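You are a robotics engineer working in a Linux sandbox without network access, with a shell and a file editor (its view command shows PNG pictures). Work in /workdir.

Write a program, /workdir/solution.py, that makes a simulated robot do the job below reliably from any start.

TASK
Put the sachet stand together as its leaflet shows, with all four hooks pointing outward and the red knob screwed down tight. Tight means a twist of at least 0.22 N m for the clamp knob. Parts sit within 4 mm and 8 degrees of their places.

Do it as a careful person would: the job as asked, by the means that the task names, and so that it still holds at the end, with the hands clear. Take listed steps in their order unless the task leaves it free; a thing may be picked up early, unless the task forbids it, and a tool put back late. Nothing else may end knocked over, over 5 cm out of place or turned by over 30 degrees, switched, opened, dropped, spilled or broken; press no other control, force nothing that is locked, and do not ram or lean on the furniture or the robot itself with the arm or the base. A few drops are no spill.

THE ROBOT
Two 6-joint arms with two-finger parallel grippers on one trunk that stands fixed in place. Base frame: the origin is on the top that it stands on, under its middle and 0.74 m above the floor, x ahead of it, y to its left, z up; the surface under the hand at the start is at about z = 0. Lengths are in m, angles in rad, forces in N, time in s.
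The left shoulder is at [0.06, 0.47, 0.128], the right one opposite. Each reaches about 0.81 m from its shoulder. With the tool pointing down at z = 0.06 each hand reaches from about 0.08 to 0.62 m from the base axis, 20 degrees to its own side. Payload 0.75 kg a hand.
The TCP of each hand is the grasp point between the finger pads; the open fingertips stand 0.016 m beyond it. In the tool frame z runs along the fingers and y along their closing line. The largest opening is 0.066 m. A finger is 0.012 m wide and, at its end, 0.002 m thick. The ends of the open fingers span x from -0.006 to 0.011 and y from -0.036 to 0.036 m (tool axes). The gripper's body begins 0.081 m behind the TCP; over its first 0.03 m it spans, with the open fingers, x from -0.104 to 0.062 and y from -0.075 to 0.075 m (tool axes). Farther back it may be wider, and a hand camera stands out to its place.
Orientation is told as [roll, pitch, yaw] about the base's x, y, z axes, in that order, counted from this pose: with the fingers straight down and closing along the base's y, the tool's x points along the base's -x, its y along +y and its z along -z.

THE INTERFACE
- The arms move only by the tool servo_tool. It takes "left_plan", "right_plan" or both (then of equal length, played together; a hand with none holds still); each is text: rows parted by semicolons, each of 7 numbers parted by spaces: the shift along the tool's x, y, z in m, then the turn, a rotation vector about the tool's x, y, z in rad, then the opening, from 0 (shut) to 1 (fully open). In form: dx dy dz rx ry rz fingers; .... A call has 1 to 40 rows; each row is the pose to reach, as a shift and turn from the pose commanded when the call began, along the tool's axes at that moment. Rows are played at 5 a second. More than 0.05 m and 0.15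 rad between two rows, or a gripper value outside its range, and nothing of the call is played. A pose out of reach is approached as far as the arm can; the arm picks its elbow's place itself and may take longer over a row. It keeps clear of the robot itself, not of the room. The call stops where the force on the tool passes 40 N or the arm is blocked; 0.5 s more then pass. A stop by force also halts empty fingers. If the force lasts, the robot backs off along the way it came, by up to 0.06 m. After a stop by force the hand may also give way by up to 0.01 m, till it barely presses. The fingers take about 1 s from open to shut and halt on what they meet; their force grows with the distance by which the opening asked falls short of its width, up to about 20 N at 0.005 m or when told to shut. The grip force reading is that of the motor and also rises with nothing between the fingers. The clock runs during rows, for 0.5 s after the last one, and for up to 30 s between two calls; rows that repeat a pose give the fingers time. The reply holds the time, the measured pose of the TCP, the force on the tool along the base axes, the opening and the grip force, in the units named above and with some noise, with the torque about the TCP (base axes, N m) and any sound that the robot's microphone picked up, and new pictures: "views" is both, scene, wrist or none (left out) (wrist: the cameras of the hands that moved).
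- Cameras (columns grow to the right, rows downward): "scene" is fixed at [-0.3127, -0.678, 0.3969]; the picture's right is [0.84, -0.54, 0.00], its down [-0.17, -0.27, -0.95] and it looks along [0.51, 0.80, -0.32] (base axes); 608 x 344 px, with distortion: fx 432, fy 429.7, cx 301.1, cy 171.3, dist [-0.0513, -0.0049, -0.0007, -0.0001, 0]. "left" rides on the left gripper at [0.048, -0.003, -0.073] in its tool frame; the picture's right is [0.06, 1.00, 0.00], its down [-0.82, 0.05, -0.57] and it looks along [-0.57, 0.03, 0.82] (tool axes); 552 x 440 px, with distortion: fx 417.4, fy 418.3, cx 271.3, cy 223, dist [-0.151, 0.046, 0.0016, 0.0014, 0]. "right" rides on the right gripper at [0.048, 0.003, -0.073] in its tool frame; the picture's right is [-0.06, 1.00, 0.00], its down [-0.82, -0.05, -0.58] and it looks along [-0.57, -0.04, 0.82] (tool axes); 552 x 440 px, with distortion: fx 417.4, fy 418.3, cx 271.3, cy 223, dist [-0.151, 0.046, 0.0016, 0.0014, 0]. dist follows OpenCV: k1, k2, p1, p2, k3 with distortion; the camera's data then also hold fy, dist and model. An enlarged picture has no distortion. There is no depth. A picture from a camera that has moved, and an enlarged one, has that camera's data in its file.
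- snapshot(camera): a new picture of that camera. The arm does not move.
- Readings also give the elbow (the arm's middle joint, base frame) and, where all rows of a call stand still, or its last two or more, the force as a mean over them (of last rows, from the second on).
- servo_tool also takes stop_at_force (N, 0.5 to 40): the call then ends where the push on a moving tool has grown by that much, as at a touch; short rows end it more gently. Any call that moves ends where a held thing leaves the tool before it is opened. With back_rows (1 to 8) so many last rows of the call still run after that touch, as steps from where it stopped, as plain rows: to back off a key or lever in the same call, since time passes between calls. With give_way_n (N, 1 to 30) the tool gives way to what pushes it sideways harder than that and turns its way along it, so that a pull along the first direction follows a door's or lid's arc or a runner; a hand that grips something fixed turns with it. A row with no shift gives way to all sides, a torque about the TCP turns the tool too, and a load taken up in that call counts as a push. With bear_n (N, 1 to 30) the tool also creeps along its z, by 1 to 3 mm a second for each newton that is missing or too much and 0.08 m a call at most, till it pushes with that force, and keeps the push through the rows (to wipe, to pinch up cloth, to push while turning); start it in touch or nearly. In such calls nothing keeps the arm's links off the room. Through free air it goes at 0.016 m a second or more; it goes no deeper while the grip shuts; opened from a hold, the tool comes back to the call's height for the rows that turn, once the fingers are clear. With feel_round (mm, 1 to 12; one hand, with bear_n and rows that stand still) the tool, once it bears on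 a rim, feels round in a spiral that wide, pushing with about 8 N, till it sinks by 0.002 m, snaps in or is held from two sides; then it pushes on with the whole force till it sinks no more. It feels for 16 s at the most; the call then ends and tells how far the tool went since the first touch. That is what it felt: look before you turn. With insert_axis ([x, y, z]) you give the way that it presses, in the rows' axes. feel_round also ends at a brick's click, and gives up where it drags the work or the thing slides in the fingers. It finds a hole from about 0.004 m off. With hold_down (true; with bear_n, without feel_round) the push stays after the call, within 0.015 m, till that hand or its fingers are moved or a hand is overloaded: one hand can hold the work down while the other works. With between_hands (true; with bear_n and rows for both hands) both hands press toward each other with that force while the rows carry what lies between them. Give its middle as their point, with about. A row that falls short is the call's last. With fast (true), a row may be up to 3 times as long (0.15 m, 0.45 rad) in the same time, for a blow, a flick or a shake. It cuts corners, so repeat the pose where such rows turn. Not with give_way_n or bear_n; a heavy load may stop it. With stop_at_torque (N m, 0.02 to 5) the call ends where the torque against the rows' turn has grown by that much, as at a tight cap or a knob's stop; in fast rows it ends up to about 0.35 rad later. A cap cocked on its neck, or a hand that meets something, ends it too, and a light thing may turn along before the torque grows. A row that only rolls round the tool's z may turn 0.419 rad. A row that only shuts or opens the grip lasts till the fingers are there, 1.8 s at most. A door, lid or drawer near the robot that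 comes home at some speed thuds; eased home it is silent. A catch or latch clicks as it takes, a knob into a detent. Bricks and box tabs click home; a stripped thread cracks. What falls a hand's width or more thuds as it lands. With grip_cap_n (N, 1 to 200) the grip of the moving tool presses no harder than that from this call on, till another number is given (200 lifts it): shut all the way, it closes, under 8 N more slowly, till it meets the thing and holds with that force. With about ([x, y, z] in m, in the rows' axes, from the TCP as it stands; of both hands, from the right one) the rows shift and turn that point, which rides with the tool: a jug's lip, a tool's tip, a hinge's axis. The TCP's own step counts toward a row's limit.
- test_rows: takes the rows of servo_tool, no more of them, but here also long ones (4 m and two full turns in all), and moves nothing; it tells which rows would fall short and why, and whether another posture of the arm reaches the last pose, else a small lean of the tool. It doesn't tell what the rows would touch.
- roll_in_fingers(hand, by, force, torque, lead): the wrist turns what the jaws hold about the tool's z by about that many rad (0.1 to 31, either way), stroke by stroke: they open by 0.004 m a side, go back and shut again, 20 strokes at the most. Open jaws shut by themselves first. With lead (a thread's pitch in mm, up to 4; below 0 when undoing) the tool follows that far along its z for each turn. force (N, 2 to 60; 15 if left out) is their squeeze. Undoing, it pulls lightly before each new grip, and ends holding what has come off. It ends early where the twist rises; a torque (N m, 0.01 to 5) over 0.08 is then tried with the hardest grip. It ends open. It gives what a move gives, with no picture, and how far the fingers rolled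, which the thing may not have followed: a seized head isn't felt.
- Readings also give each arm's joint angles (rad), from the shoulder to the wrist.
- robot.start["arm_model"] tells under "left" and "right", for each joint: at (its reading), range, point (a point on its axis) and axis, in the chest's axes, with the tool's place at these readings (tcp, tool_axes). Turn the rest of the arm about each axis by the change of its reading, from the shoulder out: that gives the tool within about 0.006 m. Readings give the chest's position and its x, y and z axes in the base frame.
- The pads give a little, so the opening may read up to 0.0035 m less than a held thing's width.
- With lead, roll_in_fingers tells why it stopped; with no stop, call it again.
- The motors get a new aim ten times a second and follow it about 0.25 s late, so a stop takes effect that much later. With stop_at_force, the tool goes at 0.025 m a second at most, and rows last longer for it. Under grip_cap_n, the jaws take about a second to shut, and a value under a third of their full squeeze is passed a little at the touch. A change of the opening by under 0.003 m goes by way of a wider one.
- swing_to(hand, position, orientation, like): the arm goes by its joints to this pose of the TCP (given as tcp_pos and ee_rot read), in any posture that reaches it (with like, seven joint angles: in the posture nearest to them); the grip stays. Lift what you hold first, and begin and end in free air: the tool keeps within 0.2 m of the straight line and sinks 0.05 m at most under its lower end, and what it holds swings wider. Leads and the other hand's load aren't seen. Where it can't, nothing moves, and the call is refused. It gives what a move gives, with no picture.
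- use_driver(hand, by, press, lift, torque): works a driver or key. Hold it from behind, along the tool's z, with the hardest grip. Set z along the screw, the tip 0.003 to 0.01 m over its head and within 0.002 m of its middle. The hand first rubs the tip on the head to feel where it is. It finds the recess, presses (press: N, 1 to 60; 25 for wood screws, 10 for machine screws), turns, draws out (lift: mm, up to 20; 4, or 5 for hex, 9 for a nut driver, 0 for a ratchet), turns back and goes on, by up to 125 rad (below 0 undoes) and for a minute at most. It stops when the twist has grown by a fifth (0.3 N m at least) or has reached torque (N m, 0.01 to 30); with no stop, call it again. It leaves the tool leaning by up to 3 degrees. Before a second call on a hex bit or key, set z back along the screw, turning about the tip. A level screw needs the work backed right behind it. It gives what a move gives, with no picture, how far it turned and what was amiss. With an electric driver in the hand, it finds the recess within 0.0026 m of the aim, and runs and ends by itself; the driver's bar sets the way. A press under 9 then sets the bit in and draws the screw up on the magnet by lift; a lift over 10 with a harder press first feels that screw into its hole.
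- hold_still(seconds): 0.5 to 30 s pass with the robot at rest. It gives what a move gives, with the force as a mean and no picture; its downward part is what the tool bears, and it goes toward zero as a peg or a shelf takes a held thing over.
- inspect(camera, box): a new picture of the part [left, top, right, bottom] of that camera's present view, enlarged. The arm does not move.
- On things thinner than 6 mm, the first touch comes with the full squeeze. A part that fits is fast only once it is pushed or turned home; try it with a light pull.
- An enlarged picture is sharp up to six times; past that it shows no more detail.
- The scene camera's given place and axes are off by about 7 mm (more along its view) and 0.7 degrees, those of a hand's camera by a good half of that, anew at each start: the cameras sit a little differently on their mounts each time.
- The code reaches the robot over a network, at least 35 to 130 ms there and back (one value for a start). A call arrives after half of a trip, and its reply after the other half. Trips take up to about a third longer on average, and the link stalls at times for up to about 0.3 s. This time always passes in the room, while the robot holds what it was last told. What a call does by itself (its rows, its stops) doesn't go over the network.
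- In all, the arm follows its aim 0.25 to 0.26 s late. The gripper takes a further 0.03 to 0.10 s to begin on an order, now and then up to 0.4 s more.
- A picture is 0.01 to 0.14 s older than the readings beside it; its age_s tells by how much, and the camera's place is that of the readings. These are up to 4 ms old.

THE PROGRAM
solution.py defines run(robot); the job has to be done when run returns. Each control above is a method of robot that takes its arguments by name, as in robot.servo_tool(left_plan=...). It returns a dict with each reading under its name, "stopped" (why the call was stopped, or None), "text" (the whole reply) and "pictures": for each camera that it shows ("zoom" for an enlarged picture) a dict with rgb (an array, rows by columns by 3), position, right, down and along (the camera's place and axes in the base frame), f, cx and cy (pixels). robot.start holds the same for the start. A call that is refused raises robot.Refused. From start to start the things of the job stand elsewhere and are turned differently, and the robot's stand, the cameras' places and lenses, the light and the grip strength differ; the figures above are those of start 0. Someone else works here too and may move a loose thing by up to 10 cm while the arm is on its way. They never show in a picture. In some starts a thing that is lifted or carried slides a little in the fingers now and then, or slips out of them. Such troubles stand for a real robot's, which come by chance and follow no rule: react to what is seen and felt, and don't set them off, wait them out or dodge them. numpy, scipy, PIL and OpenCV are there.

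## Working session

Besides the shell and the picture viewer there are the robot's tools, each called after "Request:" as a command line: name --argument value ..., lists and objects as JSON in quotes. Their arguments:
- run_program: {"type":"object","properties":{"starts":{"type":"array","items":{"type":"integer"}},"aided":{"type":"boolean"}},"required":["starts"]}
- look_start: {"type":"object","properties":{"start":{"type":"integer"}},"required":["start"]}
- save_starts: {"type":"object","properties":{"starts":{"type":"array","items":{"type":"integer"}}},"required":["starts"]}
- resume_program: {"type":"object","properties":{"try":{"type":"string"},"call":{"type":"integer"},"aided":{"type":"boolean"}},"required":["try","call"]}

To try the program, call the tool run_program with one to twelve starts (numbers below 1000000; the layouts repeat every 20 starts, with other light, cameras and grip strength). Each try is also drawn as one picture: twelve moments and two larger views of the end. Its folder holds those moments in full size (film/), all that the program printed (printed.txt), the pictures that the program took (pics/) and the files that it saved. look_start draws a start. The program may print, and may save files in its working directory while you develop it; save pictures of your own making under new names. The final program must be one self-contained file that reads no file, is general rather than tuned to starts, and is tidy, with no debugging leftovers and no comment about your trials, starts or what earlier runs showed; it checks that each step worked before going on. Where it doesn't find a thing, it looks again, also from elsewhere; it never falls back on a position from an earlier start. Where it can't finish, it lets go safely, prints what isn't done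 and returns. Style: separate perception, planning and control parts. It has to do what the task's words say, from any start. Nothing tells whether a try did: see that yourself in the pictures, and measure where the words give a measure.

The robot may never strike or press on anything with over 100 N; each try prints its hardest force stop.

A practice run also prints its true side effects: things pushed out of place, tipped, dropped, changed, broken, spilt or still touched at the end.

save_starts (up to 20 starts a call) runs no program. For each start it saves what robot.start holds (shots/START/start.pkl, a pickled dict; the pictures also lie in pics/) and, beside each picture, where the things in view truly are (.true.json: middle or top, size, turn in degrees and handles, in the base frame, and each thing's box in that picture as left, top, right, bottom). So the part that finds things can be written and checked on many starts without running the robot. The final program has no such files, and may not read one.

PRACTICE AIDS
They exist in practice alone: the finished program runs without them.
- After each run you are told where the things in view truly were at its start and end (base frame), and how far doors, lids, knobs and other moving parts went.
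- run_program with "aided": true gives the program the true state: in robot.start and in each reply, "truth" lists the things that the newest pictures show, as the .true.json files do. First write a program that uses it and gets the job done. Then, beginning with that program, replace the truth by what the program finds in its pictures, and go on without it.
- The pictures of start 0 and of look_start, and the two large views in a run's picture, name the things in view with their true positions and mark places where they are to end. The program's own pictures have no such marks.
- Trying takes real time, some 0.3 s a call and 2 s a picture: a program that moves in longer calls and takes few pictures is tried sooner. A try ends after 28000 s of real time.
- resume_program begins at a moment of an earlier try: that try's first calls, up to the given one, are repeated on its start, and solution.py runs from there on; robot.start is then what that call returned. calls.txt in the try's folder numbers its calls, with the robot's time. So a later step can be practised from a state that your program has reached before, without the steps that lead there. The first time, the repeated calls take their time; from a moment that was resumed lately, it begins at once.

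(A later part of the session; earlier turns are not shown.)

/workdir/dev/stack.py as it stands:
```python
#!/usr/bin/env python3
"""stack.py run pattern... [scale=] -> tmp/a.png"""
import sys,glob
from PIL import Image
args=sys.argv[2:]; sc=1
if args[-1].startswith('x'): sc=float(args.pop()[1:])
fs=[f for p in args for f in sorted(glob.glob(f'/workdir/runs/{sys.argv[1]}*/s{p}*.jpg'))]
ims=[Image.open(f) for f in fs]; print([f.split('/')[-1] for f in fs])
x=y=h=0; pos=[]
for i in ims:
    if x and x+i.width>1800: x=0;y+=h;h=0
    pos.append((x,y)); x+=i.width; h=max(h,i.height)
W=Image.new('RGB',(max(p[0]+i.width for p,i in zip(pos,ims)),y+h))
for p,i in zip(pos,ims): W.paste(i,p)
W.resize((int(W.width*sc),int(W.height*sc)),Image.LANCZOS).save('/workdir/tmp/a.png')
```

View /workdir/runs/016_start1/film.png

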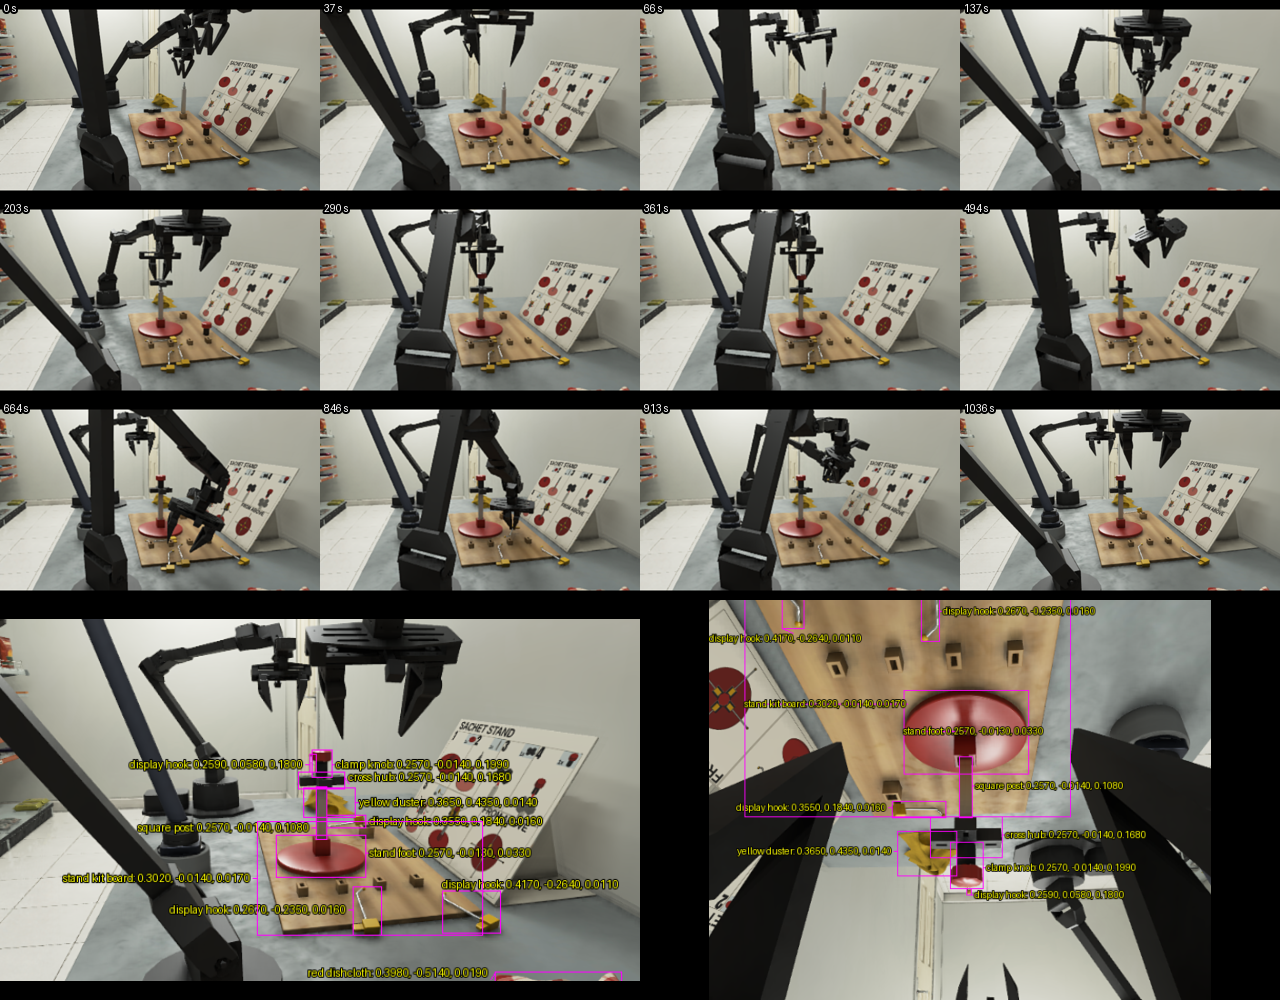

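```bash
cd /workdir && grep -v "side view\|settled" runs/016_start1/log.txt | cut -c1-250 | awk 'NR<=28 || NR>218' | head -90; python3 dev/stack.py 016_start1 353 397 399 435 470 x0.9
```

```text
[  0   0.0] fingers left 0.97 [-0.4 -0.3  1.2 -0.2  0.3  0.2]
[  2   4.2] fingers right 0.96 [ 0.5  0.8 -9.8  0.1 -0.1  0.1]
[  5   8.1] foot 0.92 [267.8 -10.1   9.    0.    0.   -0.2]
[  5   8.1] board 0.87 [311.3 -16.2   9.    0.    0.   -1. ]
[  5   8.1] leaflet 0.82 [591.7 -33.7   0.    0.    0.   -0.3]
[  5   8.1] view None [0.0, 0.89, 0.86, 0.66, 0.81] 0.88
[  8  12.8] view left [0.0, 0.73, 0.82, 0.79, 0.9] 0.78
[ 11  19.8] view left [0.0, 0.92, 0.0, 0.65, 0.94] 0.84
[ 14  27.1] view left [0.0, 0.89, 0.89, 0.78, 0.94] 0.89
[ 17  32.3] view left [0.37, 0.96, 0.91, 0.0, 0.0] 0.86
[ 20  38.3] view left [0.0, 0.69, 0.0, 0.0, 0.0] 0.69
[ 23  45.1] view left [0.33, 0.9, 0.78, 0.81, 0.96] 0.85
[ 26  49.5] view right [0.0, 0.88, 0.91, 0.7, 0.93] 0.89
[ 29  58.2] view right [0.0, 0.96, 0.84, 0.0, 0.96] 0.95
[ 32  67.1] view right [0.0, 0.91, 0.92, 0.85, 0.97] 0.92
[ 35  73.6] view right [0.14, 0.96, 0.91, 0.0, 0.0] 0.83
[ 38  80.9] view right [0.0, 0.9, 0.0, 0.0, 0.0] 0.9
[ 41  89.3] view right [0.17, 0.93, 0.87, 0.74, 0.92] 0.87
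[ 41  89.3] offsets [array([ 1. ,  0.3, -0.2, -1.9,  0.7,  1.2]), array([-0.9, -0. ,  0.1,  1.3,  2.4, -0.8])]
[ 41  89.3] search hook 0.85 [ 271.7 -132.7   16.6    2.8 -124.  -128.6]
[ 41  89.3] search hook 0.33 [ 263.3 -274.8   21.3  176.6    9.6   -1.7]
[ 41  89.3] search hook 0.81 [ 422.2 -306.3    7.6   63.    86.3   87.9]
[ 41  89.3] search hook 0.33 [ 263.3 -274.8   21.3  176.6    9.6   -1.7]
[ 41  89.3] search hook 0.84 [ 204.6 -294.7    8.5   77.5   58.    63.2]
[ 41  89.3] search hook 0.33 [ 263.3 -274.8   21.3  176.6    9.6   -1.7]
[ 41  89.3] search hook 0.31 [ 259.4 -277.3   22.9  132.7  121.4    3.1]
[ 41  89.3] search hook 0.24 [ 264.8 -271.    15.7  -86.   -10.9   11.9]
[ 41  89.3] search hook 0.26 [ 248.1 -264.5   14.7  -90.5    4.9   -2.7]
[470 891.4] CHECKPOINT step
[470 891.4] pass on 35 [0,0,6|0.0,0.0,-1.0|x+1.0]
[474 908.1] load hook 0.68 [ 0.2 -0.1 -0.5 -0.5  0.1  0.1]
[478 915.2] follow hook 0.63 [ 0.4 -2.   1.   0.5  1.6  0.2]
[485 923.6] follow hook 0.78 [-0.8 -1.6 -2.1  1.7  0.6 -0.4]
[488 928.0] closed left 13.3 14.0
[492 932.7] load hook 0.75 [-1.6  0.1  2.   0.1  2.6  0.2]
[494 937.9] CHECKPOINT step
[499 946.4] stand 0.87 [ 0.  -2.   1.5  0.1  0.  -0.7]
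[499 946.4] load hook 0.81 [ 0.7  0.1 -1.   0.1  0.  -0.6]
[499 946.4] together {'foot': 0.96, 'post': 0.94, 'hub': 0.87, 'knob': 0.8, 'hook': 0.62}
[499 946.4] miss [10.8 -2.9 35.8] [1.  1.8 0.3]
[508 958.7] stand 0.44 [ 0.4 -3.  -1.3  0.1 -0.1  0.4]
[508 958.7] load hook 0.85 [-0.6  0.   1.5 -0.2  1.4 -0.3]
[508 958.7] together {'foot': 0.47, 'post': 0.92, 'hub': 0.59, 'knob': 0.52, 'hook': 0.47}
[508 958.7] miss [ 3.3 -2.5 16.3] [-0.7 -1.4 -0.1]
[517 970.3] stand 0.26 [ 5.5  0.7 -2.1 -0.1  0.1 -1.4]
[517 970.3] load hook 0.79 [ 0.1 -0.  -0.1 -0.1 -0.1  0. ]
[517 970.3] together {'foot': 0.19, 'post': 0.0, 'hub': 0.47, 'knob': 0.03, 'hook': 0.83}
[517 970.3] miss [ 7.9  2.  31.1] [-0.3  0.7  0.9]
[526 982.0] stand 0.1 [-7.1 -0.6 -0.9  0.2 -0.2 -7.3]
[526 982.0] load hook 0.78 [ 0.1 -0.  -0.2 -0.  -0.2  0. ]
[526 982.0] together {'foot': 0.01, 'post': 0.11, 'hub': 0.0, 'knob': 0.0, 'hook': 0.82}
[526 982.0] miss [ 53.2  35.1 455.2] [-1.5 -2.2 -1.2]
[527 986.9] time_s: 986.9
left_tcp_pos: [0.2299, -0.015, 0.2147]
left_ee_rot: [-0.038, -0.011, -0.064]
left_force: [-4.2, 9.9, -5.9]
left_wrist_torque: [-0.23, -0.04, 0.02]
left_opening: 0.0133
left_finger_force: 29.2
left_joint angles: [1.232, 0.579, 0.0, 0.764, 0.007, 1.759, 1.168]
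left_elbow: [0.1307, 0.2689, 0.348]
right_tcp_pos: [0.2415, -0.3422, 0.2976]
right_ee_rot: [-0.075, -0.452, 1.554]
right_force: [0.4, -1.4, 0.6]
right_wrist_torque: [-0.05, 0.2, 0.08]
right_opening: 0.066
right_finger_force: 0.0
right_joint angles: [0.244, -0.606, 0.0, 1.948, 0.412, 1.595, -1.239]
right_elbow: [-0.0584, -0.4987, 0.4089]
left joints allow a turn about the tool's z of: [4.189, -1.745]
chest position: [-0.0001, 0.0001, 0.1279]
chest axes: [[1.0, 0.0, 0.0], [0.0, 1.0, 0.0], [0.0, 0.0, 1.0]]
stops so far: 1, the hardest at 40 N
stopped in row 5 (left hand): the force on the tool passed its limit at 40 N (the readings are from after the stop); the commanded pose is now the measured one
[527 986.9] SETBACK the left arm stopped: stopped in row 5 (left hand): the force on the tool passed its limit at 40 N (the readings are from after the stop); the commanded pose is now the measured one
[527 986.9] CHECKPOINT step
[531 990.4] load hook 0.85 [ 0.2 -0.3 -0.8 -0.3 -0.3  0.2]
[531 990.4] pass on 0 None
[534 997.1] load hook 0.67 [-0.3 -0.2 -0.4 -0.7  2.3 -0.4]
[539 1009.9] CHECKPOINT step
[539 1009.9] SETBACK no hand can take the hook to its place
[539 1009.9] CHECKPOINT step
[539 1009.9] SETBACK no hand can take the hook to its place
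[539 1009.9] CHECKPOINT step
[539 1009.9] SETBACK no hand can take the hook to its place
[539 1009.9] CHECKPOINT step
[539 1009.9] SETBACK no hand can take the hook to its place
[539 1009.9] CHECKPOINT step
[539 1009.9] SETBACK no hand can take the hook to its place
[539 1009.9] CHECKPOINT step
['s353_53_load.jpg', 's397_64_load.jpg', 's397_65_load.jpg', 's399_66_load.jpg', 's399_67_load.jpg', 's435_75_load.jpg', 's435_76_load.jpg', 's470_86_load.jpg']
```

View /workdir/tmp/a.png

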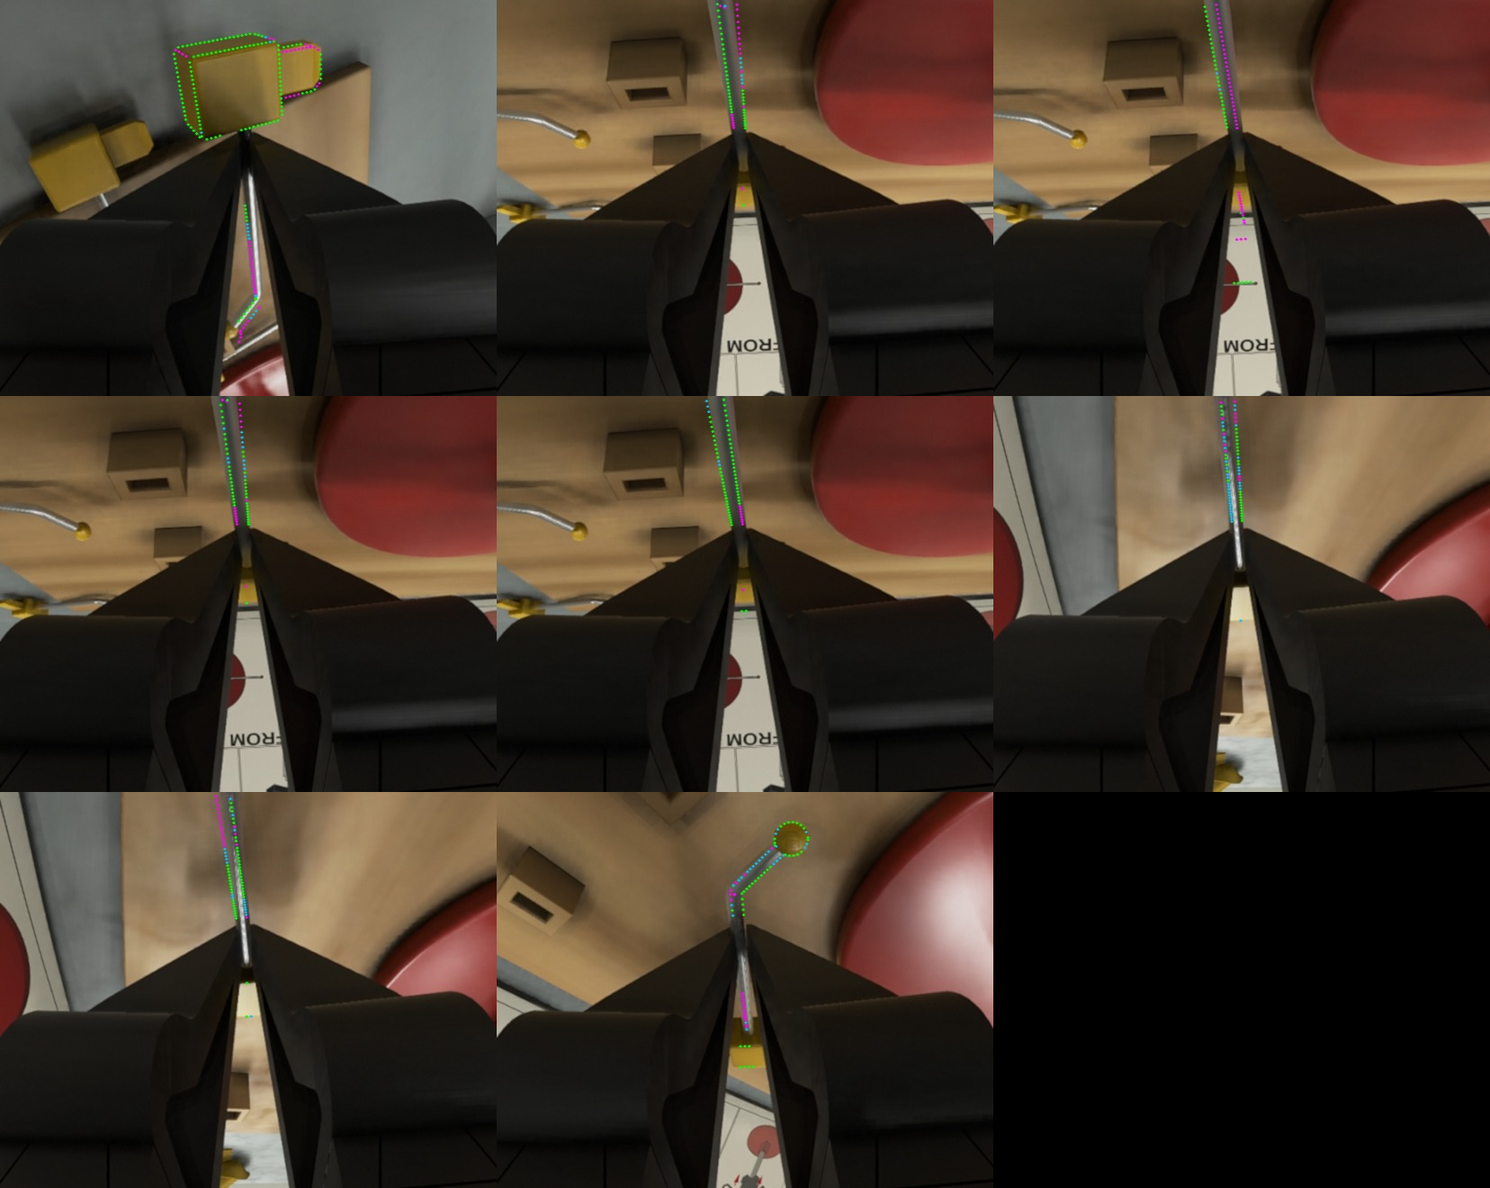

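```bash
cd /workdir && ls runs/016_start1 | grep -c jpg; python3 dev/stack.py 016_start1 499*together 508*together 517*together x0.9
```

```text
100
['s499_92_together.jpg', 's508_94_together.jpg', 's517_96_together.jpg']
```

View /workdir/tmp/a.png

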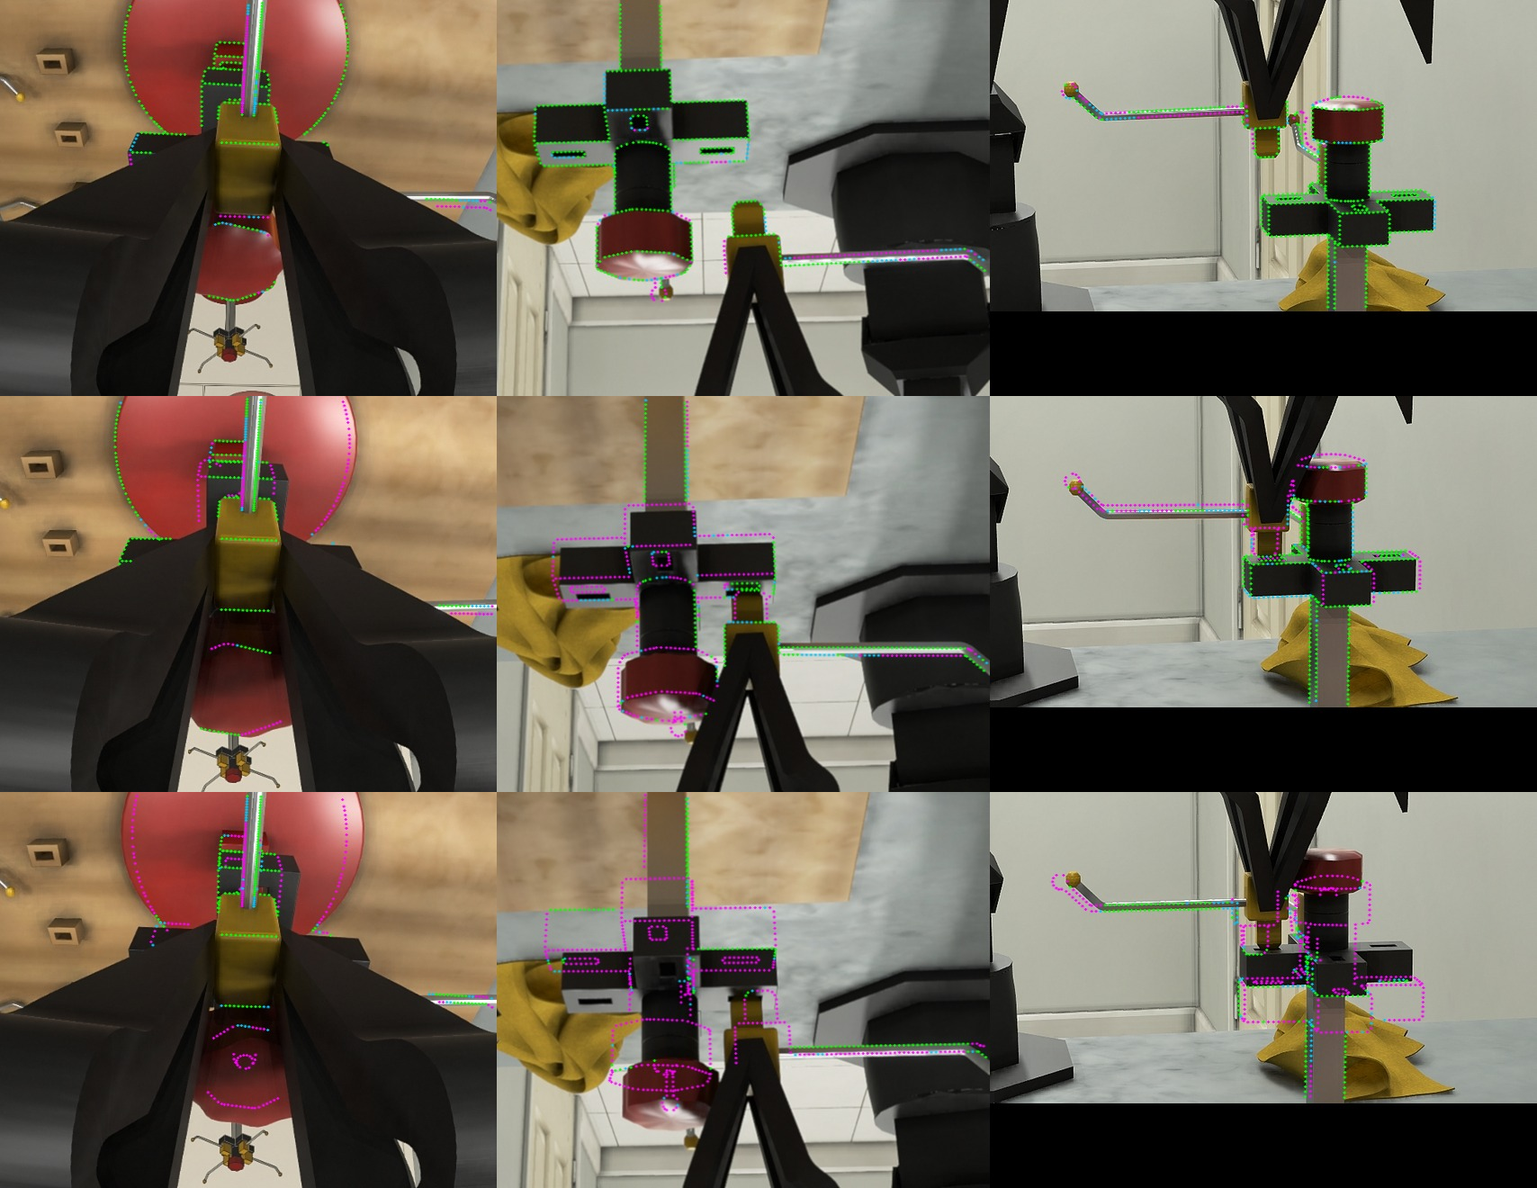

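```bash
cd /workdir && grep -v "side view\|settled\|CHECKP" runs/016_start2/log.txt | cut -c1-200 | awk 'NR>18' | grep -v "stand 0.9\|^[a-z]" | head -120 | tail -100
```

```text
[ 74 160.4] miss [-0.7 -0.3 33.4] [ 0.5 -0.3  0.3]
[ 80 167.3] load post 0.82 [ 0.   0.  -0.5 -0.  -0.9 -0.3]
[ 80 167.3] together {'foot': 0.76, 'post': 0.8}
[ 80 167.3] miss [-0.1 -0.   0.9] [-0.2  0.3 -0.7]
[ 86 173.5] together {'foot': 0.89}
[ 86 173.5] sits post 0.75 [-0.4  0.   0.1  0.1 -0.  -0.7]
[ 86 173.5] plan 0.3 hub left [0,30,-4|0.0,0.0,-1.0|x+0.0] goal 0
[ 90 185.4] follow hub 0.97 [ 0.2 -0.4 -0.9 -0.  -0.2  0.1]
[ 94 190.1] follow hub 0.97 [ 0.3 -0.  -0.2 -0.1 -0.1  0. ]
[ 99 197.7] closed left 23.2 24.0
[102 200.7] load hub 0.94 [-0.4 -0.2  0.1  0.4 -0.4 -0.4]
[107 206.6] load hub 0.91 [-0.1 -0.   0.1 -0.1  0.  -0. ]
[107 206.6] together {'foot': 0.93, 'post': 0.85, 'hub': 0.93}
[107 206.6] miss [ 1.4  0.4 38.8] [ 0.6  0.5 -0.1]
[116 216.1] load hub 0.92 [-0.  -0.1  0.1 -0.3 -0.1 -0. ]
[116 216.1] together {'foot': 0.93, 'post': 0.86, 'hub': 0.93}
[116 216.1] miss [-0.   0.2 33.6] [ 0.2 -0.2 -0.1]
[122 223.3] load hub 0.94 [-0.  -0.   0.2 -0.2 -0.2 -0. ]
[122 223.3] together {'foot': 0.98, 'post': 0.93, 'hub': 0.92}
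[122 223.3] miss [-0.2  0.1  0.5] [ 0.  -0.1 -0.3]
[128 230.2] together {'foot': 0.95, 'post': 0.94}
[128 230.2] sits hub 0.75 [-0.2  0.4  2.4 -0.3  0.4 -0.2]
[128 230.2] SETBACK the hub is not seen in its seat
[128 230.2] plan 0.2 hub right [-30,0,-4|0.0,0.0,-1.0|x-1.0] goal 0
[134 247.5] follow hub 0.98 [-0.4  0.2 -1.   0.2 -0.1 -0.2]
[140 254.6] follow hub 0.95 [ 0.6 -0.1 -0.5  0.  -0.2  0.1]
[145 262.3] closed right 23.2 24.0
[148 264.9] load hub 0.93 [-0.2  0.  -0.4  0.5 -0.3  1.5]
[153 267.8] load hub 0.96 [ 0.   0.  -0.1  0.   0.  -0.1]
[153 267.8] together {'foot': 0.92, 'post': 0.82, 'hub': 0.95}
[153 267.8] miss [-1.   0.8 41.7] [ 0.  -0.2 -0.6]
[158 272.9] load hub 0.96 [-0.1 -0.1  0.3 -0.2 -0.2 -0. ]
[158 272.9] together {'foot': 0.92, 'post': 0.83, 'hub': 0.95}
[158 272.9] miss [ 0.2  0.3 33.9] [-0.   0.7 -0.1]
[164 281.1] load hub 0.94 [-0.1 -0.1  0.4 -0.2 -0.4 -0. ]
[164 281.1] together {'foot': 0.96, 'post': 0.94, 'hub': 0.95}
[164 281.1] miss [-0.3  0.3  0.4] [ 0.  -0.3  0.6]
[170 288.4] together {'foot': 0.96, 'post': 0.88}
[170 288.4] sits hub 0.78 [-1.2  0.3  2.8  0.  -0.1  0.4]
[170 288.4] SETBACK the hub is not seen in its seat
[170 288.4] plan 0.2 hub right [-30,0,-4|0.0,0.0,-1.0|x-1.0] goal 0
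[174 299.2] follow hub 0.98 [ 1.4  0.6 -2.3  0.2 -0.2  0. ]
[178 303.5] follow hub 0.98 [ 0.2  0.1 -0.1 -0.1  0.   0.1]
[183 312.8] closed right 23.1 24.0
[186 315.5] load hub 0.95 [-0.2 -0.  -0.4  0.  -0.2  0.4]
[191 318.0] load hub 0.94 [ 0.  0. -0.  0.  0. -0.]
[191 318.0] together {'foot': 0.92, 'post': 0.8, 'hub': 0.95}
[191 318.0] miss [-0.6  0.2 43.6] [0.  0.1 0.1]
[196 323.4] load hub 0.94 [-0.1 -0.   0.3 -0.  -0.2  0.1]
[196 323.4] together {'foot': 0.91, 'post': 0.84, 'hub': 0.94}
[196 323.4] miss [-0.3  0.1 32.5] [-0.3  0.7 -0.2]
[202 330.7] load hub 0.96 [-0.1 -0.   0.3 -0.1 -0.3 -0. ]
[202 330.7] together {'foot': 0.96, 'post': 0.92, 'hub': 0.95}
[202 330.7] miss [ 0.  -0.3  0.5] [0.  0.1 0.2]
[208 337.5] together {'foot': 0.96, 'post': 0.92}
[208 337.5] sits hub 0.84 [-0.9 -0.5  2.8  0.1 -0.2 -0.2]
[208 337.5] SETBACK the hub is not seen in its seat
[208 337.5] plan 0.2 hub right [-30,0,-4|0.0,0.0,-1.0|x-1.0] goal 0
[212 348.3] follow hub 0.98 [ 0.9  0.5 -1.8  0.1 -0.1  0.1]
[216 352.8] follow hub 0.97 [ 0.2  0.  -0.3  0.  -0.1 -0. ]
[219 357.3] closed right 23.2 24.0
[222 360.1] load hub 0.92 [-0.4  0.  -0.   0.2 -0.1  0.2]
[227 362.6] load hub 0.94 [ 0.  -0.   0.1 -0.1 -0.1 -0. ]
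[227 362.6] together {'foot': 0.95, 'post': 0.84, 'hub': 0.94}
[227 362.6] miss [ 0.2 -0.4 42.4] [0.1 0.  0. ]
[236 372.0] load hub 0.95 [-0.1 -0.   0.2  0.  -0.2  0. ]
[236 372.0] together {'foot': 0.89, 'post': 0.85, 'hub': 0.95}
[236 372.0] miss [-0.1 -0.2 34.2] [-0.   0.   0.1]
[242 379.0] load hub 0.93 [-0.1 -0.   0.4 -0.1 -0.2  0.1]
[242 379.0] together {'foot': 0.97, 'post': 0.93, 'hub': 0.94}
[242 379.0] miss [ 0.3 -0.3  0.6] [ 0.3 -0.8  0.2]
[248 385.6] together {'foot': 0.94, 'post': 0.91}
[248 385.6] sits hub 0.81 [-0.6 -0.4  2.9  0.  -0.1 -0.3]
[248 385.6] SETBACK the hub is not seen in its seat
[248 385.6] plan 0.2 hub right [-30,0,-4|0.0,0.0,-1.0|x-1.0] goal 0
[252 396.1] follow hub 0.98 [ 1.   0.6 -2.2  0.  -0.1  0. ]
[256 400.6] follow hub 0.97 [ 0.4  0.   0.2 -0.  -0.1  0.1]
[260 407.9] closed right 23.1 24.0
[263 410.7] load hub 0.93 [ 0.1 -0.1  0.4 -0.4 -0.2 -0.8]
[268 413.4] load hub 0.94 [-0.  -0.   0.1 -0.  -0.   0.1]
[268 413.4] together {'foot': 0.95, 'post': 0.81, 'hub': 0.94}
[268 413.4] miss [-0.1 -0.3 42.7] [-0.1  0.3 -0.1]
[275 420.9] load hub 0.94 [-0.1 -0.   0.2  0.  -0.1  0.1]
[275 420.9] together {'foot': 0.93, 'post': 0.84, 'hub': 0.94}
[275 420.9] miss [-0.7 -0.2 32.8] [-0.2  0.4 -0.2]
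[281 427.7] load hub 0.95 [-0.1 -0.   0.3 -0.1 -0.3  0. ]
[281 427.7] together {'foot': 0.95, 'post': 0.95, 'hub': 0.95}
[281 427.7] miss [-0.1 -0.   0.4] [0.1 0.1 0.3]
[287 434.5] together {'foot': 0.97, 'post': 0.89}
[287 434.5] sits hub 0.68 [-0.6 -0.4  1.3 -0.1 -0.   0.1]
[287 434.5] plan 0.8 knob left [-3,-1,30|0.0,0.0,-1.0|x-0.9] goal 1
[293 448.3] follow knob 0.91 [0.2 0.6 0.6 0.2 0.3 1. ]
[297 452.5] follow knob 0.75 [ 0.1 -0.1 -0.  -0.1  0.2 -0.2]
[302 460.0] closed left 33.9 34.3
[305 462.8] load knob 0.69 [ 0.6 -0.2  0.2  0.3 -0.2 -0.3]
[310 472.4] load knob 0.64 [-0.1 -0.  -0.  -0.2  0.3 -0.3]
[310 472.4] together {'foot': 0.96, 'post': 0.92, 'hub': 0.94, 'knob': 0.78}
[310 472.4] miss [-1.4 -0.6 18.2] [ 0.3 -0.1 -0.2]
[319 483.1] load knob 0.68 [ 0.2  0.  -0.3 -0.2  0.1 -0. ]
[319 483.1] together {'foot': 0.97, 'post': 0.92, 'hub': 0.94, 'knob': 0.79}
```

```bash
cd /workdir && grep -v "side view\|settled\|CHECKP" runs/016_start2/log.txt | cut -c1-200 | grep -v "^[a-z]" | awk '$1>="[319" ' | head -60; python3 dev/stack.py 016_start2 128 x0.9
```

```text
[319 483.1] stand 0.98 [-0.  -0.3  0.4 -0.1 -0.   0.3]
[319 483.1] load knob 0.68 [ 0.2  0.  -0.3 -0.2  0.1 -0. ]
[319 483.1] together {'foot': 0.97, 'post': 0.92, 'hub': 0.94, 'knob': 0.79}
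[319 483.1] miss [-0.2 -1.1 10.7] [ 0.7 -0.9  0.1]
[328 492.2] stand 0.96 [ 0.2  0.2  1.1 -0.  -0.   0.4]
[328 492.2] load knob 0.66 [-0.1  0.1 -0.1 -0.1  0.4 -0.2]
[328 492.2] together {'foot': 0.97, 'post': 0.9, 'hub': 0.91, 'knob': 0.75}
[328 492.2] miss [-0.4 -0.3  9.4] [ 0.9 -0.9 -0.1]
[334 499.5] stand 0.76 [ 0.3 -0.3  1.5 -0.   0.1  1.6]
[334 499.5] load knob 0.7 [ 0.2 -0.1 -0.1 -0.1 -0.1  0.3]
[334 499.5] together {'foot': 0.82, 'post': 0.66, 'hub': 0.68, 'knob': 0.79}
[334 499.5] miss [-0.7 -0.7 -0.1] [-0.2 -0.8 -0.8]
[339 511.6] stand 0.3 [ 1.8  0.3 -2.   0.2  0.3  2. ]
[341 511.6] together {'foot': 0.11, 'post': 0.32, 'hub': 0.46}
[341 511.6] sits knob 0.26 [-0.1  1.  -1.3  0.9  0.5 -5.6]
[341 511.6] SETBACK the knob is not seen in its seat
[345 522.1] stand 0.23 [ 27.  -39.6   5.9   0.4   0.3  -2.1]
[347 522.1] together {'foot': 0.0, 'post': 0.3, 'hub': 0.19}
[347 522.1] sits knob 0.25 [  0.1  -0.2  -0.2   0.4   0.  -11.3]
[349 525.8] stand 0.01 [  7.9  -7.9  -4.4   1.6   1.5 -12.7]
[351 525.8] together {'foot': 0.0, 'post': 0.0, 'hub': 0.0}
[351 525.8] sits knob 0.0 [0. 0. 0. 0. 0. 0.]
[355 529.2] search knob 0.69 [ 370.7 -457.8   10.4  109.4  -16.8 -136.9]
[355 529.2] search knob 0.42 [ 428.9 -449.4   47.4   10.  -178.5   -1.4]
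[364 547.8] search knob 0.54 [ 370.5 -450.6   11.3  108.9  -18.1 -137.7]
[373 562.7] search knob 0.59 [ 371.9 -461.3   11.2 -109.8   11.3  129.9]
[373 562.7] search knob 0.49 [ 426.8 -464.2   49.   159.8   80.3    2.4]
[379 576.0] search knob 0.11 [ 242.3  -79.1    9.2    1.1    0.8 -100.7]
[388 592.6] search knob 0.21 [191.3 -96.   10.    3.4   0.8 -58.3]
[391 601.2] search knob 0.13 [243.2 -77.8   8.7   2.4  -0.1  36.2]
[391 601.2] search knob 0.21 [ 185.5  -93.6    9.     1.6    3.6 -102.6]
[391 601.2] search knob 0.56 [ 373.4 -456.5   11.3 -112.4    6.9  134.1]
[391 601.2] search knob 0.54 [ 372.2 -466.6    9.8 -105.6   17.   123.8]
[391 601.2] search knob 0.49 [ 372.8 -455.5   10.4 -103.4  -26.4  128.6]
[391 601.2] search knob 0.39 [ 428.5 -465.6   48.4  160.2   75.4    3. ]
[391 601.2] search knob 0.42 [ 429.1 -466.9   48.1  -10.9  177.7   -1. ]
[391 601.2] SETBACK no hand can take the knob to its place
[391 601.2] SETBACK no hand can take the knob to its place
[391 601.2] SETBACK no hand can take the knob to its place
[391 601.2] SETBACK no hand can take the knob to its place
[391 601.2] SETBACK no hand can take the knob to its place
[391 601.2] SETBACK no hand can take the knob to its place
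[391 601.2] SETBACK no hand can take the knob to its place
[391 601.2] SETBACK no hand can take the knob to its place
[391 601.2] SETBACK no hand can take the knob to its place
[391 601.2] SETBACK no hand can take the knob to its place
[391 601.2] SETBACK no hand can take the knob to its place
[391 601.2] SETBACK no hand can take the knob to its place
[391 601.2] SETBACK no hand can take the knob to its place
[391 601.2] SETBACK no hand can take the knob to its place
[391 601.2] SETBACK no hand can take the knob to its place
[391 601.2] SETBACK no hand can take the knob to its place
[391 601.2] SETBACK no hand can take the knob to its place
[391 601.2] SETBACK no hand can take the knob to its place
[391 601.2] SETBACK no hand can take the knob to its place
[391 601.2] SETBACK no hand can take the knob to its place
[391 601.2] SETBACK no hand can take the knob to its place
[391 601.2] SETBACK no hand can take the knob to its place
[391 601.2] SETBACK no hand can take the knob to its place
[391 601.2] SETBACK no hand can take the knob to its place
['s128_22_together.jpg', 's128_23_sits.jpg']
```

```bash
cd /workdir && grep -v "side view\|settled\|CHECKP" runs/016_start3/log.txt | cut -c1-200 | grep -v "^[a-z]\|stand 0.9\|load .* 0.[6-9]" | awk 'NR>18' | grep -v "twists \[0.0\|knob gap 0.[678]\|together.*'post': 0.[789].*'hub': 0.9[0-9]}" | head -130
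```

```text
[ 41  90.0] offsets [array([ 0.8,  0.2, -0.1, -2.9, -0.9, -0.2]), array([ 1.4,  0.9, -1. , -3.3, -1. , -0.6])]
[ 41  90.0] search hook 0.81 [369.3 -56.7  15.9  88.7  14.   14.7]
[ 41  90.0] search hook 0.85 [ 225.  -323.7    8.5   64.7   78.4   83.4]
[ 41  90.0] search hook 0.9 [ 356.1 -225.1   16.5   81.6  -45.4  -45.7]
[ 41  90.0] search hook 0.85 [ 126.5 -182.7   15.8  -10.7   14.2   83.4]
[ 41  90.0] search knob 0.96 [413.3   3.5   9.4  -0.1  -0.2  39.8]
[ 41  90.0] search hub 0.21 [345.6 360.6   8.7  -1.2   0.8  19.1]
[ 41  90.0] search hub 0.23 [ 81.3 376.4   8.1  -0.5   1.8  51. ]
[ 41  90.0] search hub 0.27 [ -60.  -399.5    7.9    4.8    0.6   17.5]
[ 41  90.0] search hub 0.93 [200.3 170.9  17.7  -0.3   0.4  18.4]
[ 41  90.0] plan 0.7 post left [2,0,109|0.3,-0.0,-0.9|x+0.9] goal 3
[ 45 125.9] follow post 0.78 [ 1.2 -0.   0.3 -0.  -0.5  0.2]
[ 51 133.2] follow post 0.78 [-1.3  0.5  0.7  0.3  0.5  0.5]
[ 55 139.3] closed left 15.3 16.0
[ 58 142.0] load post 0.59 [0.  0.1 0.4 0.1 0.3 1. ]
[ 64 159.3] together {'foot': 0.82, 'post': 0.79}
[ 64 159.3] miss [ 1.2  1.  46. ] [-0.   0.9  1.5]
[ 73 169.1] together {'foot': 0.81, 'post': 0.86}
[ 73 169.1] miss [-0.3  0.1 32.6] [-0.2  0.   0.1]
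[ 79 176.9] load post 0.58 [ 2.3 -0.4  0.4  0.1  2.   0.3]
[ 79 176.9] together {'foot': 0.78, 'post': 0.55}
[ 79 176.9] miss [ 7.8 -0.5  1.3] [-0.1 -2.6 -1.8]
[ 85 184.4] together {'foot': 0.89}
[ 85 184.4] sits post 0.83 [ 0.2  0.6  1.   0.  -0.1 -0.7]
[ 85 184.4] plan 0.6 hub left [0,30,-4|0.0,0.0,-1.0|x+0.0] goal 1
[ 89 198.9] follow hub 0.95 [ 0.1 -0.8 -0.3 -0.1  0.1 -0.1]
[ 93 203.3] follow hub 0.93 [-0.  -0.  -0.1 -0.1 -0.2  0. ]
[ 98 210.2] closed left 22.9 24.0
[106 218.9] miss [ 1.1 -0.4 37.8] [ 4.8 -0.1  0.2]
[115 227.4] miss [ 0.4 -0.2 34.2] [ 3.4  1.1 -0. ]
[121 235.1] stand 0.81 [ 0.4 -0.4  0.1 -0.1  0.   0.3]
[121 235.1] miss [-0.   0.3  2.7] [ 0.4 -0.1 -0.1]
[126 239.8] stand 0.8 [-0.1  0.1 -0.1  0.2 -0.1 -0.5]
[126 239.8] miss [-0.3  0.2  0.6] [-0.7  0.3 -0. ]
[132 246.4] together {'foot': 0.93, 'post': 0.89}
[132 246.4] sits hub 0.8 [-0.2  0.4  0.5 -0.  -0.1 -0.2]
[132 246.4] plan 1.7 knob right [-3,-1,30|0.0,0.0,-1.0|x-0.9] goal 0
[138 261.8] follow knob 0.83 [-2.1  0.4 -1.1  0.3 -1.2  0.1]
[142 266.2] follow knob 0.81 [ 0.2 -0.1 -0.4 -0.3  0.5 -0.4]
[147 272.7] closed right 31.7 34.3
[156 288.0] together {'foot': 0.95, 'post': 0.84, 'hub': 0.93, 'knob': 0.79}
[156 288.0] miss [ 1.6 -1.2 17.3] [ 0.4 -0.8  1.1]
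[165 298.9] together {'foot': 0.97, 'post': 0.86, 'hub': 0.93, 'knob': 0.73}
[165 298.9] miss [-1.   1.2  6.3] [ 0.9 -0.8  0.1]
[174 309.1] together {'foot': 0.97, 'post': 0.85, 'hub': 0.92, 'knob': 0.72}
[174 309.1] miss [-1.9  0.4  6.5] [ 0.  -0.2  0.3]
[183 320.9] together {'foot': 0.97, 'post': 0.83, 'hub': 0.93, 'knob': 0.75}
[183 320.9] miss [-0.1 -0.3 11.1] [ 0.2 -0.3 -0.2]
[189 328.2] together {'foot': 0.97, 'post': 0.83, 'hub': 0.93, 'knob': 0.71}
[189 328.2] miss [-0.3 -0.5 -0. ] [-0.6  0.1 -0.3]
[196 339.6] sits knob 0.59 [-0.2  0.4 -1.   0.   0.1 -5.8]
[284 472.3] back -0.02
[285 473.1] back 0.01
[286 473.9] back -0.06
[293 479.4] plan 10.4 hook right [21,-1,9|-0.6,-0.8,-0.0|x+0.8] goal 3
[297 492.2] follow hook 0.8 [ 0.  -1.1  0.9  0.4 -0.   1.2]
[302 497.9] follow hook 0.77 [-0.6 -0.7 -0.   0.1 -0.5  1.1]
[306 503.9] closed right 2.7 2.8
[309 506.9] load hook 0.49 [ 0.2 -0.3 -0.  -0.8  0.1 -0.5]
[309 506.9] load hook 0.51 [ 0.1 -0.3  0.1 -1.3 -0.  -0.5]
[309 506.9] SETBACK the hook is not seen in the hand
[311 512.1] load hook 0.5 [ 0.2 -0.4  0.  -0.8  0.1 -0.5]
[311 512.1] load hook 0.5 [ 0.1 -0.3  0.2 -1.2 -0.  -0.5]
[319 542.1] stand 0.83 [ 1.4  0.1  2.3 -0.1 -0.   0.2]
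[321 542.1] together {'foot': 0.94, 'post': 0.9, 'hub': 0.91, 'knob': 0.85}
[321 542.1] sits hook 0.16 [-0.5 -0.4  0.9  0.2  0.5 -0.3]
[325 547.5] together {'foot': 0.95, 'post': 0.87, 'hub': 0.89, 'knob': 0.88}
[325 547.5] sits hook 0.17 [-0.3 -0.5  1.   0.3  0.4 -0.6]
[329 553.0] search hook 0.87 [ 93.1 212.4   8.1  72.9 -61.9 -63.3]
[329 553.0] plan 12.2 hook right [21,-1,9|-0.6,-0.8,-0.0|x+0.8] goal 3
[333 565.3] follow hook 0.89 [ 0.2 -1.2 -0.6  1.1  1.  -0.2]
[337 570.0] follow hook 0.76 [-0.2 -0.1 -0.1 -0.8  0.8  0.5]
[342 577.0] closed right 2.9 2.8
[345 579.8] load hook 0.54 [-0.   0.1 -0.1  0.  -0.4  0. ]
[345 579.8] load hook 0.54 [-0.1  0.1  0.2 -0.2 -0.5  0.1]
[345 579.8] SETBACK the hook is not seen in the hand
[347 585.5] load hook 0.55 [-0.1  0.1 -0.   0.  -0.4  0. ]
[352 594.3] stand 0.77 [ 0.1  1.9 -1.5  0.2 -0.3 -0.6]
[352 594.3] load hook 0.55 [-0.7 -0.4 -0.4 -1.1  1.  -0.6]
[352 594.3] together {'foot': 0.0, 'post': 0.68, 'hub': 0.9, 'knob': 0.81, 'hook': 0.69}
[352 594.3] miss [ 4.   1.3 29.1] [-0.7  1.3  0.6]
[361 610.3] stand 0.62 [-0.1  1.2 -0.  -0.  -0.  -0.2]
[361 610.3] load hook 0.53 [-0.  -0.  -0.1  0.1 -0.2 -0. ]
[361 610.3] together {'foot': 0.0, 'post': 0.76, 'hub': 0.88, 'knob': 0.82, 'hook': 0.79}
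[361 610.3] miss [ 1.   0.6 17. ] [ 1.4 -1.  -1. ]
[367 625.3] stand 0.51 [ 0.3 -2.3  0.1 -0.1 -0.  -0.2]
[367 625.3] together {'foot': 0.31, 'post': 0.76, 'hub': 0.83, 'knob': 0.77, 'hook': 0.79}
[367 625.3] miss [ 0.4 -0.6  0.3] [-1.1  0.4  0.4]
[371 635.1] stand 0.76 [ 1.3 -3.5  0.5 -0.1  0.4 -1.1]
[373 635.1] together {'foot': 0.93, 'post': 0.71, 'hub': 0.66, 'knob': 0.62}
[373 635.1] sits hook 0.72 [-1.  -0.6  0.8 -0.4  0.3 -0.5]
[373 635.1] plan 9.4 hook right [62,-3,9|0.0,-1.0,-0.0|x-1.0] goal 1
[377 649.1] follow hook 0.78 [-2.4 -0.1 -0.8  0.2 -0.8 -0.9]
[384 658.6] follow hook 0.59 [-0.  -0.   0.3  0.   0.2 -0.1]
[389 666.2] closed right 2.4 2.8
[392 668.9] load hook 0.22 [-0.  -0.  -0.   0.   0.  -0.4]
[392 668.9] load hook 0.26 [-0.  -0.   0.  -0.2 -0.2  1. ]
[392 668.9] SETBACK the hook is not seen in the hand
[394 674.6] load hook 0.22 [-0.  -0.  -0.   0.   0.  -0.4]
[394 674.6] load hook 0.27 [ 0.2 -0.   0.5 -0.2  1.4  1.1]
[401 691.8] stand 0.43 [-0.6 -3.3  1.4  0.6 -0.3 -3.8]
[403 691.8] together {'foot': 0.2, 'post': 0.58, 'hub': 0.54, 'knob': 0.6, 'hook': 0.73}
[403 691.8] sits hook 0.22 [-0.7 -0.1  7.7 -0.3  1.3  0.9]
[405 698.0] stand 0.26 [ 0.9 26.2  4.9 -0.6  0.2  0.8]
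[407 698.0] together {'foot': 0.0, 'post': 0.11, 'hub': 0.34, 'knob': 0.43, 'hook': 0.26}
[407 698.0] sits hook 0.3 [-0.2  0.1  6.9 -0.2  0.5  0.2]
[411 702.8] search hook 0.76 [ 338.3 -227.7   16.5   86.5   28.4   28.5]
[411 702.8] plan 8.4 hook left [22,-3,8|0.0,-0.9,-0.4|x+1.0] goal 0
[415 716.1] follow hook 0.8 [ 0.1 -1.5 -1.8  1.   1.4 -0.8]
[419 720.6] follow hook 0.79 [-0.5 -1.3 -0.6 -0.4 -1.4  1.2]
[424 726.5] closed left 2.5 2.8
[427 729.5] load hook 0.57 [-0.8 -0.1 -0.9  0.  -1.   0. ]
[434 754.3] stand 0.0 [ 0.   0.  -9.4  0.5 -0.2 -1.8]
[434 754.3] load hook 0.5 [ 0.   0.1  0.   0.  -0.  -0.1]
[434 754.3] together {'foot': 0.0, 'post': 0.0, 'hub': 0.0, 'knob': 0.0, 'hook': 0.7}
[434 754.3] miss [  -1259.4  -18743.5 -281810.4] [ 2.  -7.2 10.5]
[435 754.3] SETBACK the left arm refused a move: row 2 steps farther than a row can; nothing moved
[439 765.7] pass on 0 None
[443 781.1] load hook 0.4 [ 0.3 -0.1  0.1  0.  -0.6  0. ]
[445 789.4] time_s: 789.4
[445 789.4] SETBACK the left arm stopped: stopped in row 4 (left hand): the force on the tool passed its limit at 44 N (the readings are from after the stop); the commanded pose is now the measured on
[449 792.8] load hook 0.41 [ 0.3 -0.1  0.5  0.4 -1.7  0.1]
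[456 808.8] stand 0.0 [ 4.437e+12 -2.916e+13 -2.893e+14 -4.700e+00 -6.400e+01  3.780e+01]
[456 808.8] together {'foot': 0.0, 'post': 0.0, 'hub': 0.0, 'knob': 0.0, 'hook': 0.0}
[456 808.8] sits hook 0.0 [0. 0. 0. 0. 0. 0.]
[458 811.2] Traceback (most recent call last):
  File "solution.py", line 2129, in run
    try: _run(rec)
         ~~~~^^^^^
  File "solution.py", line 2043, in run
```

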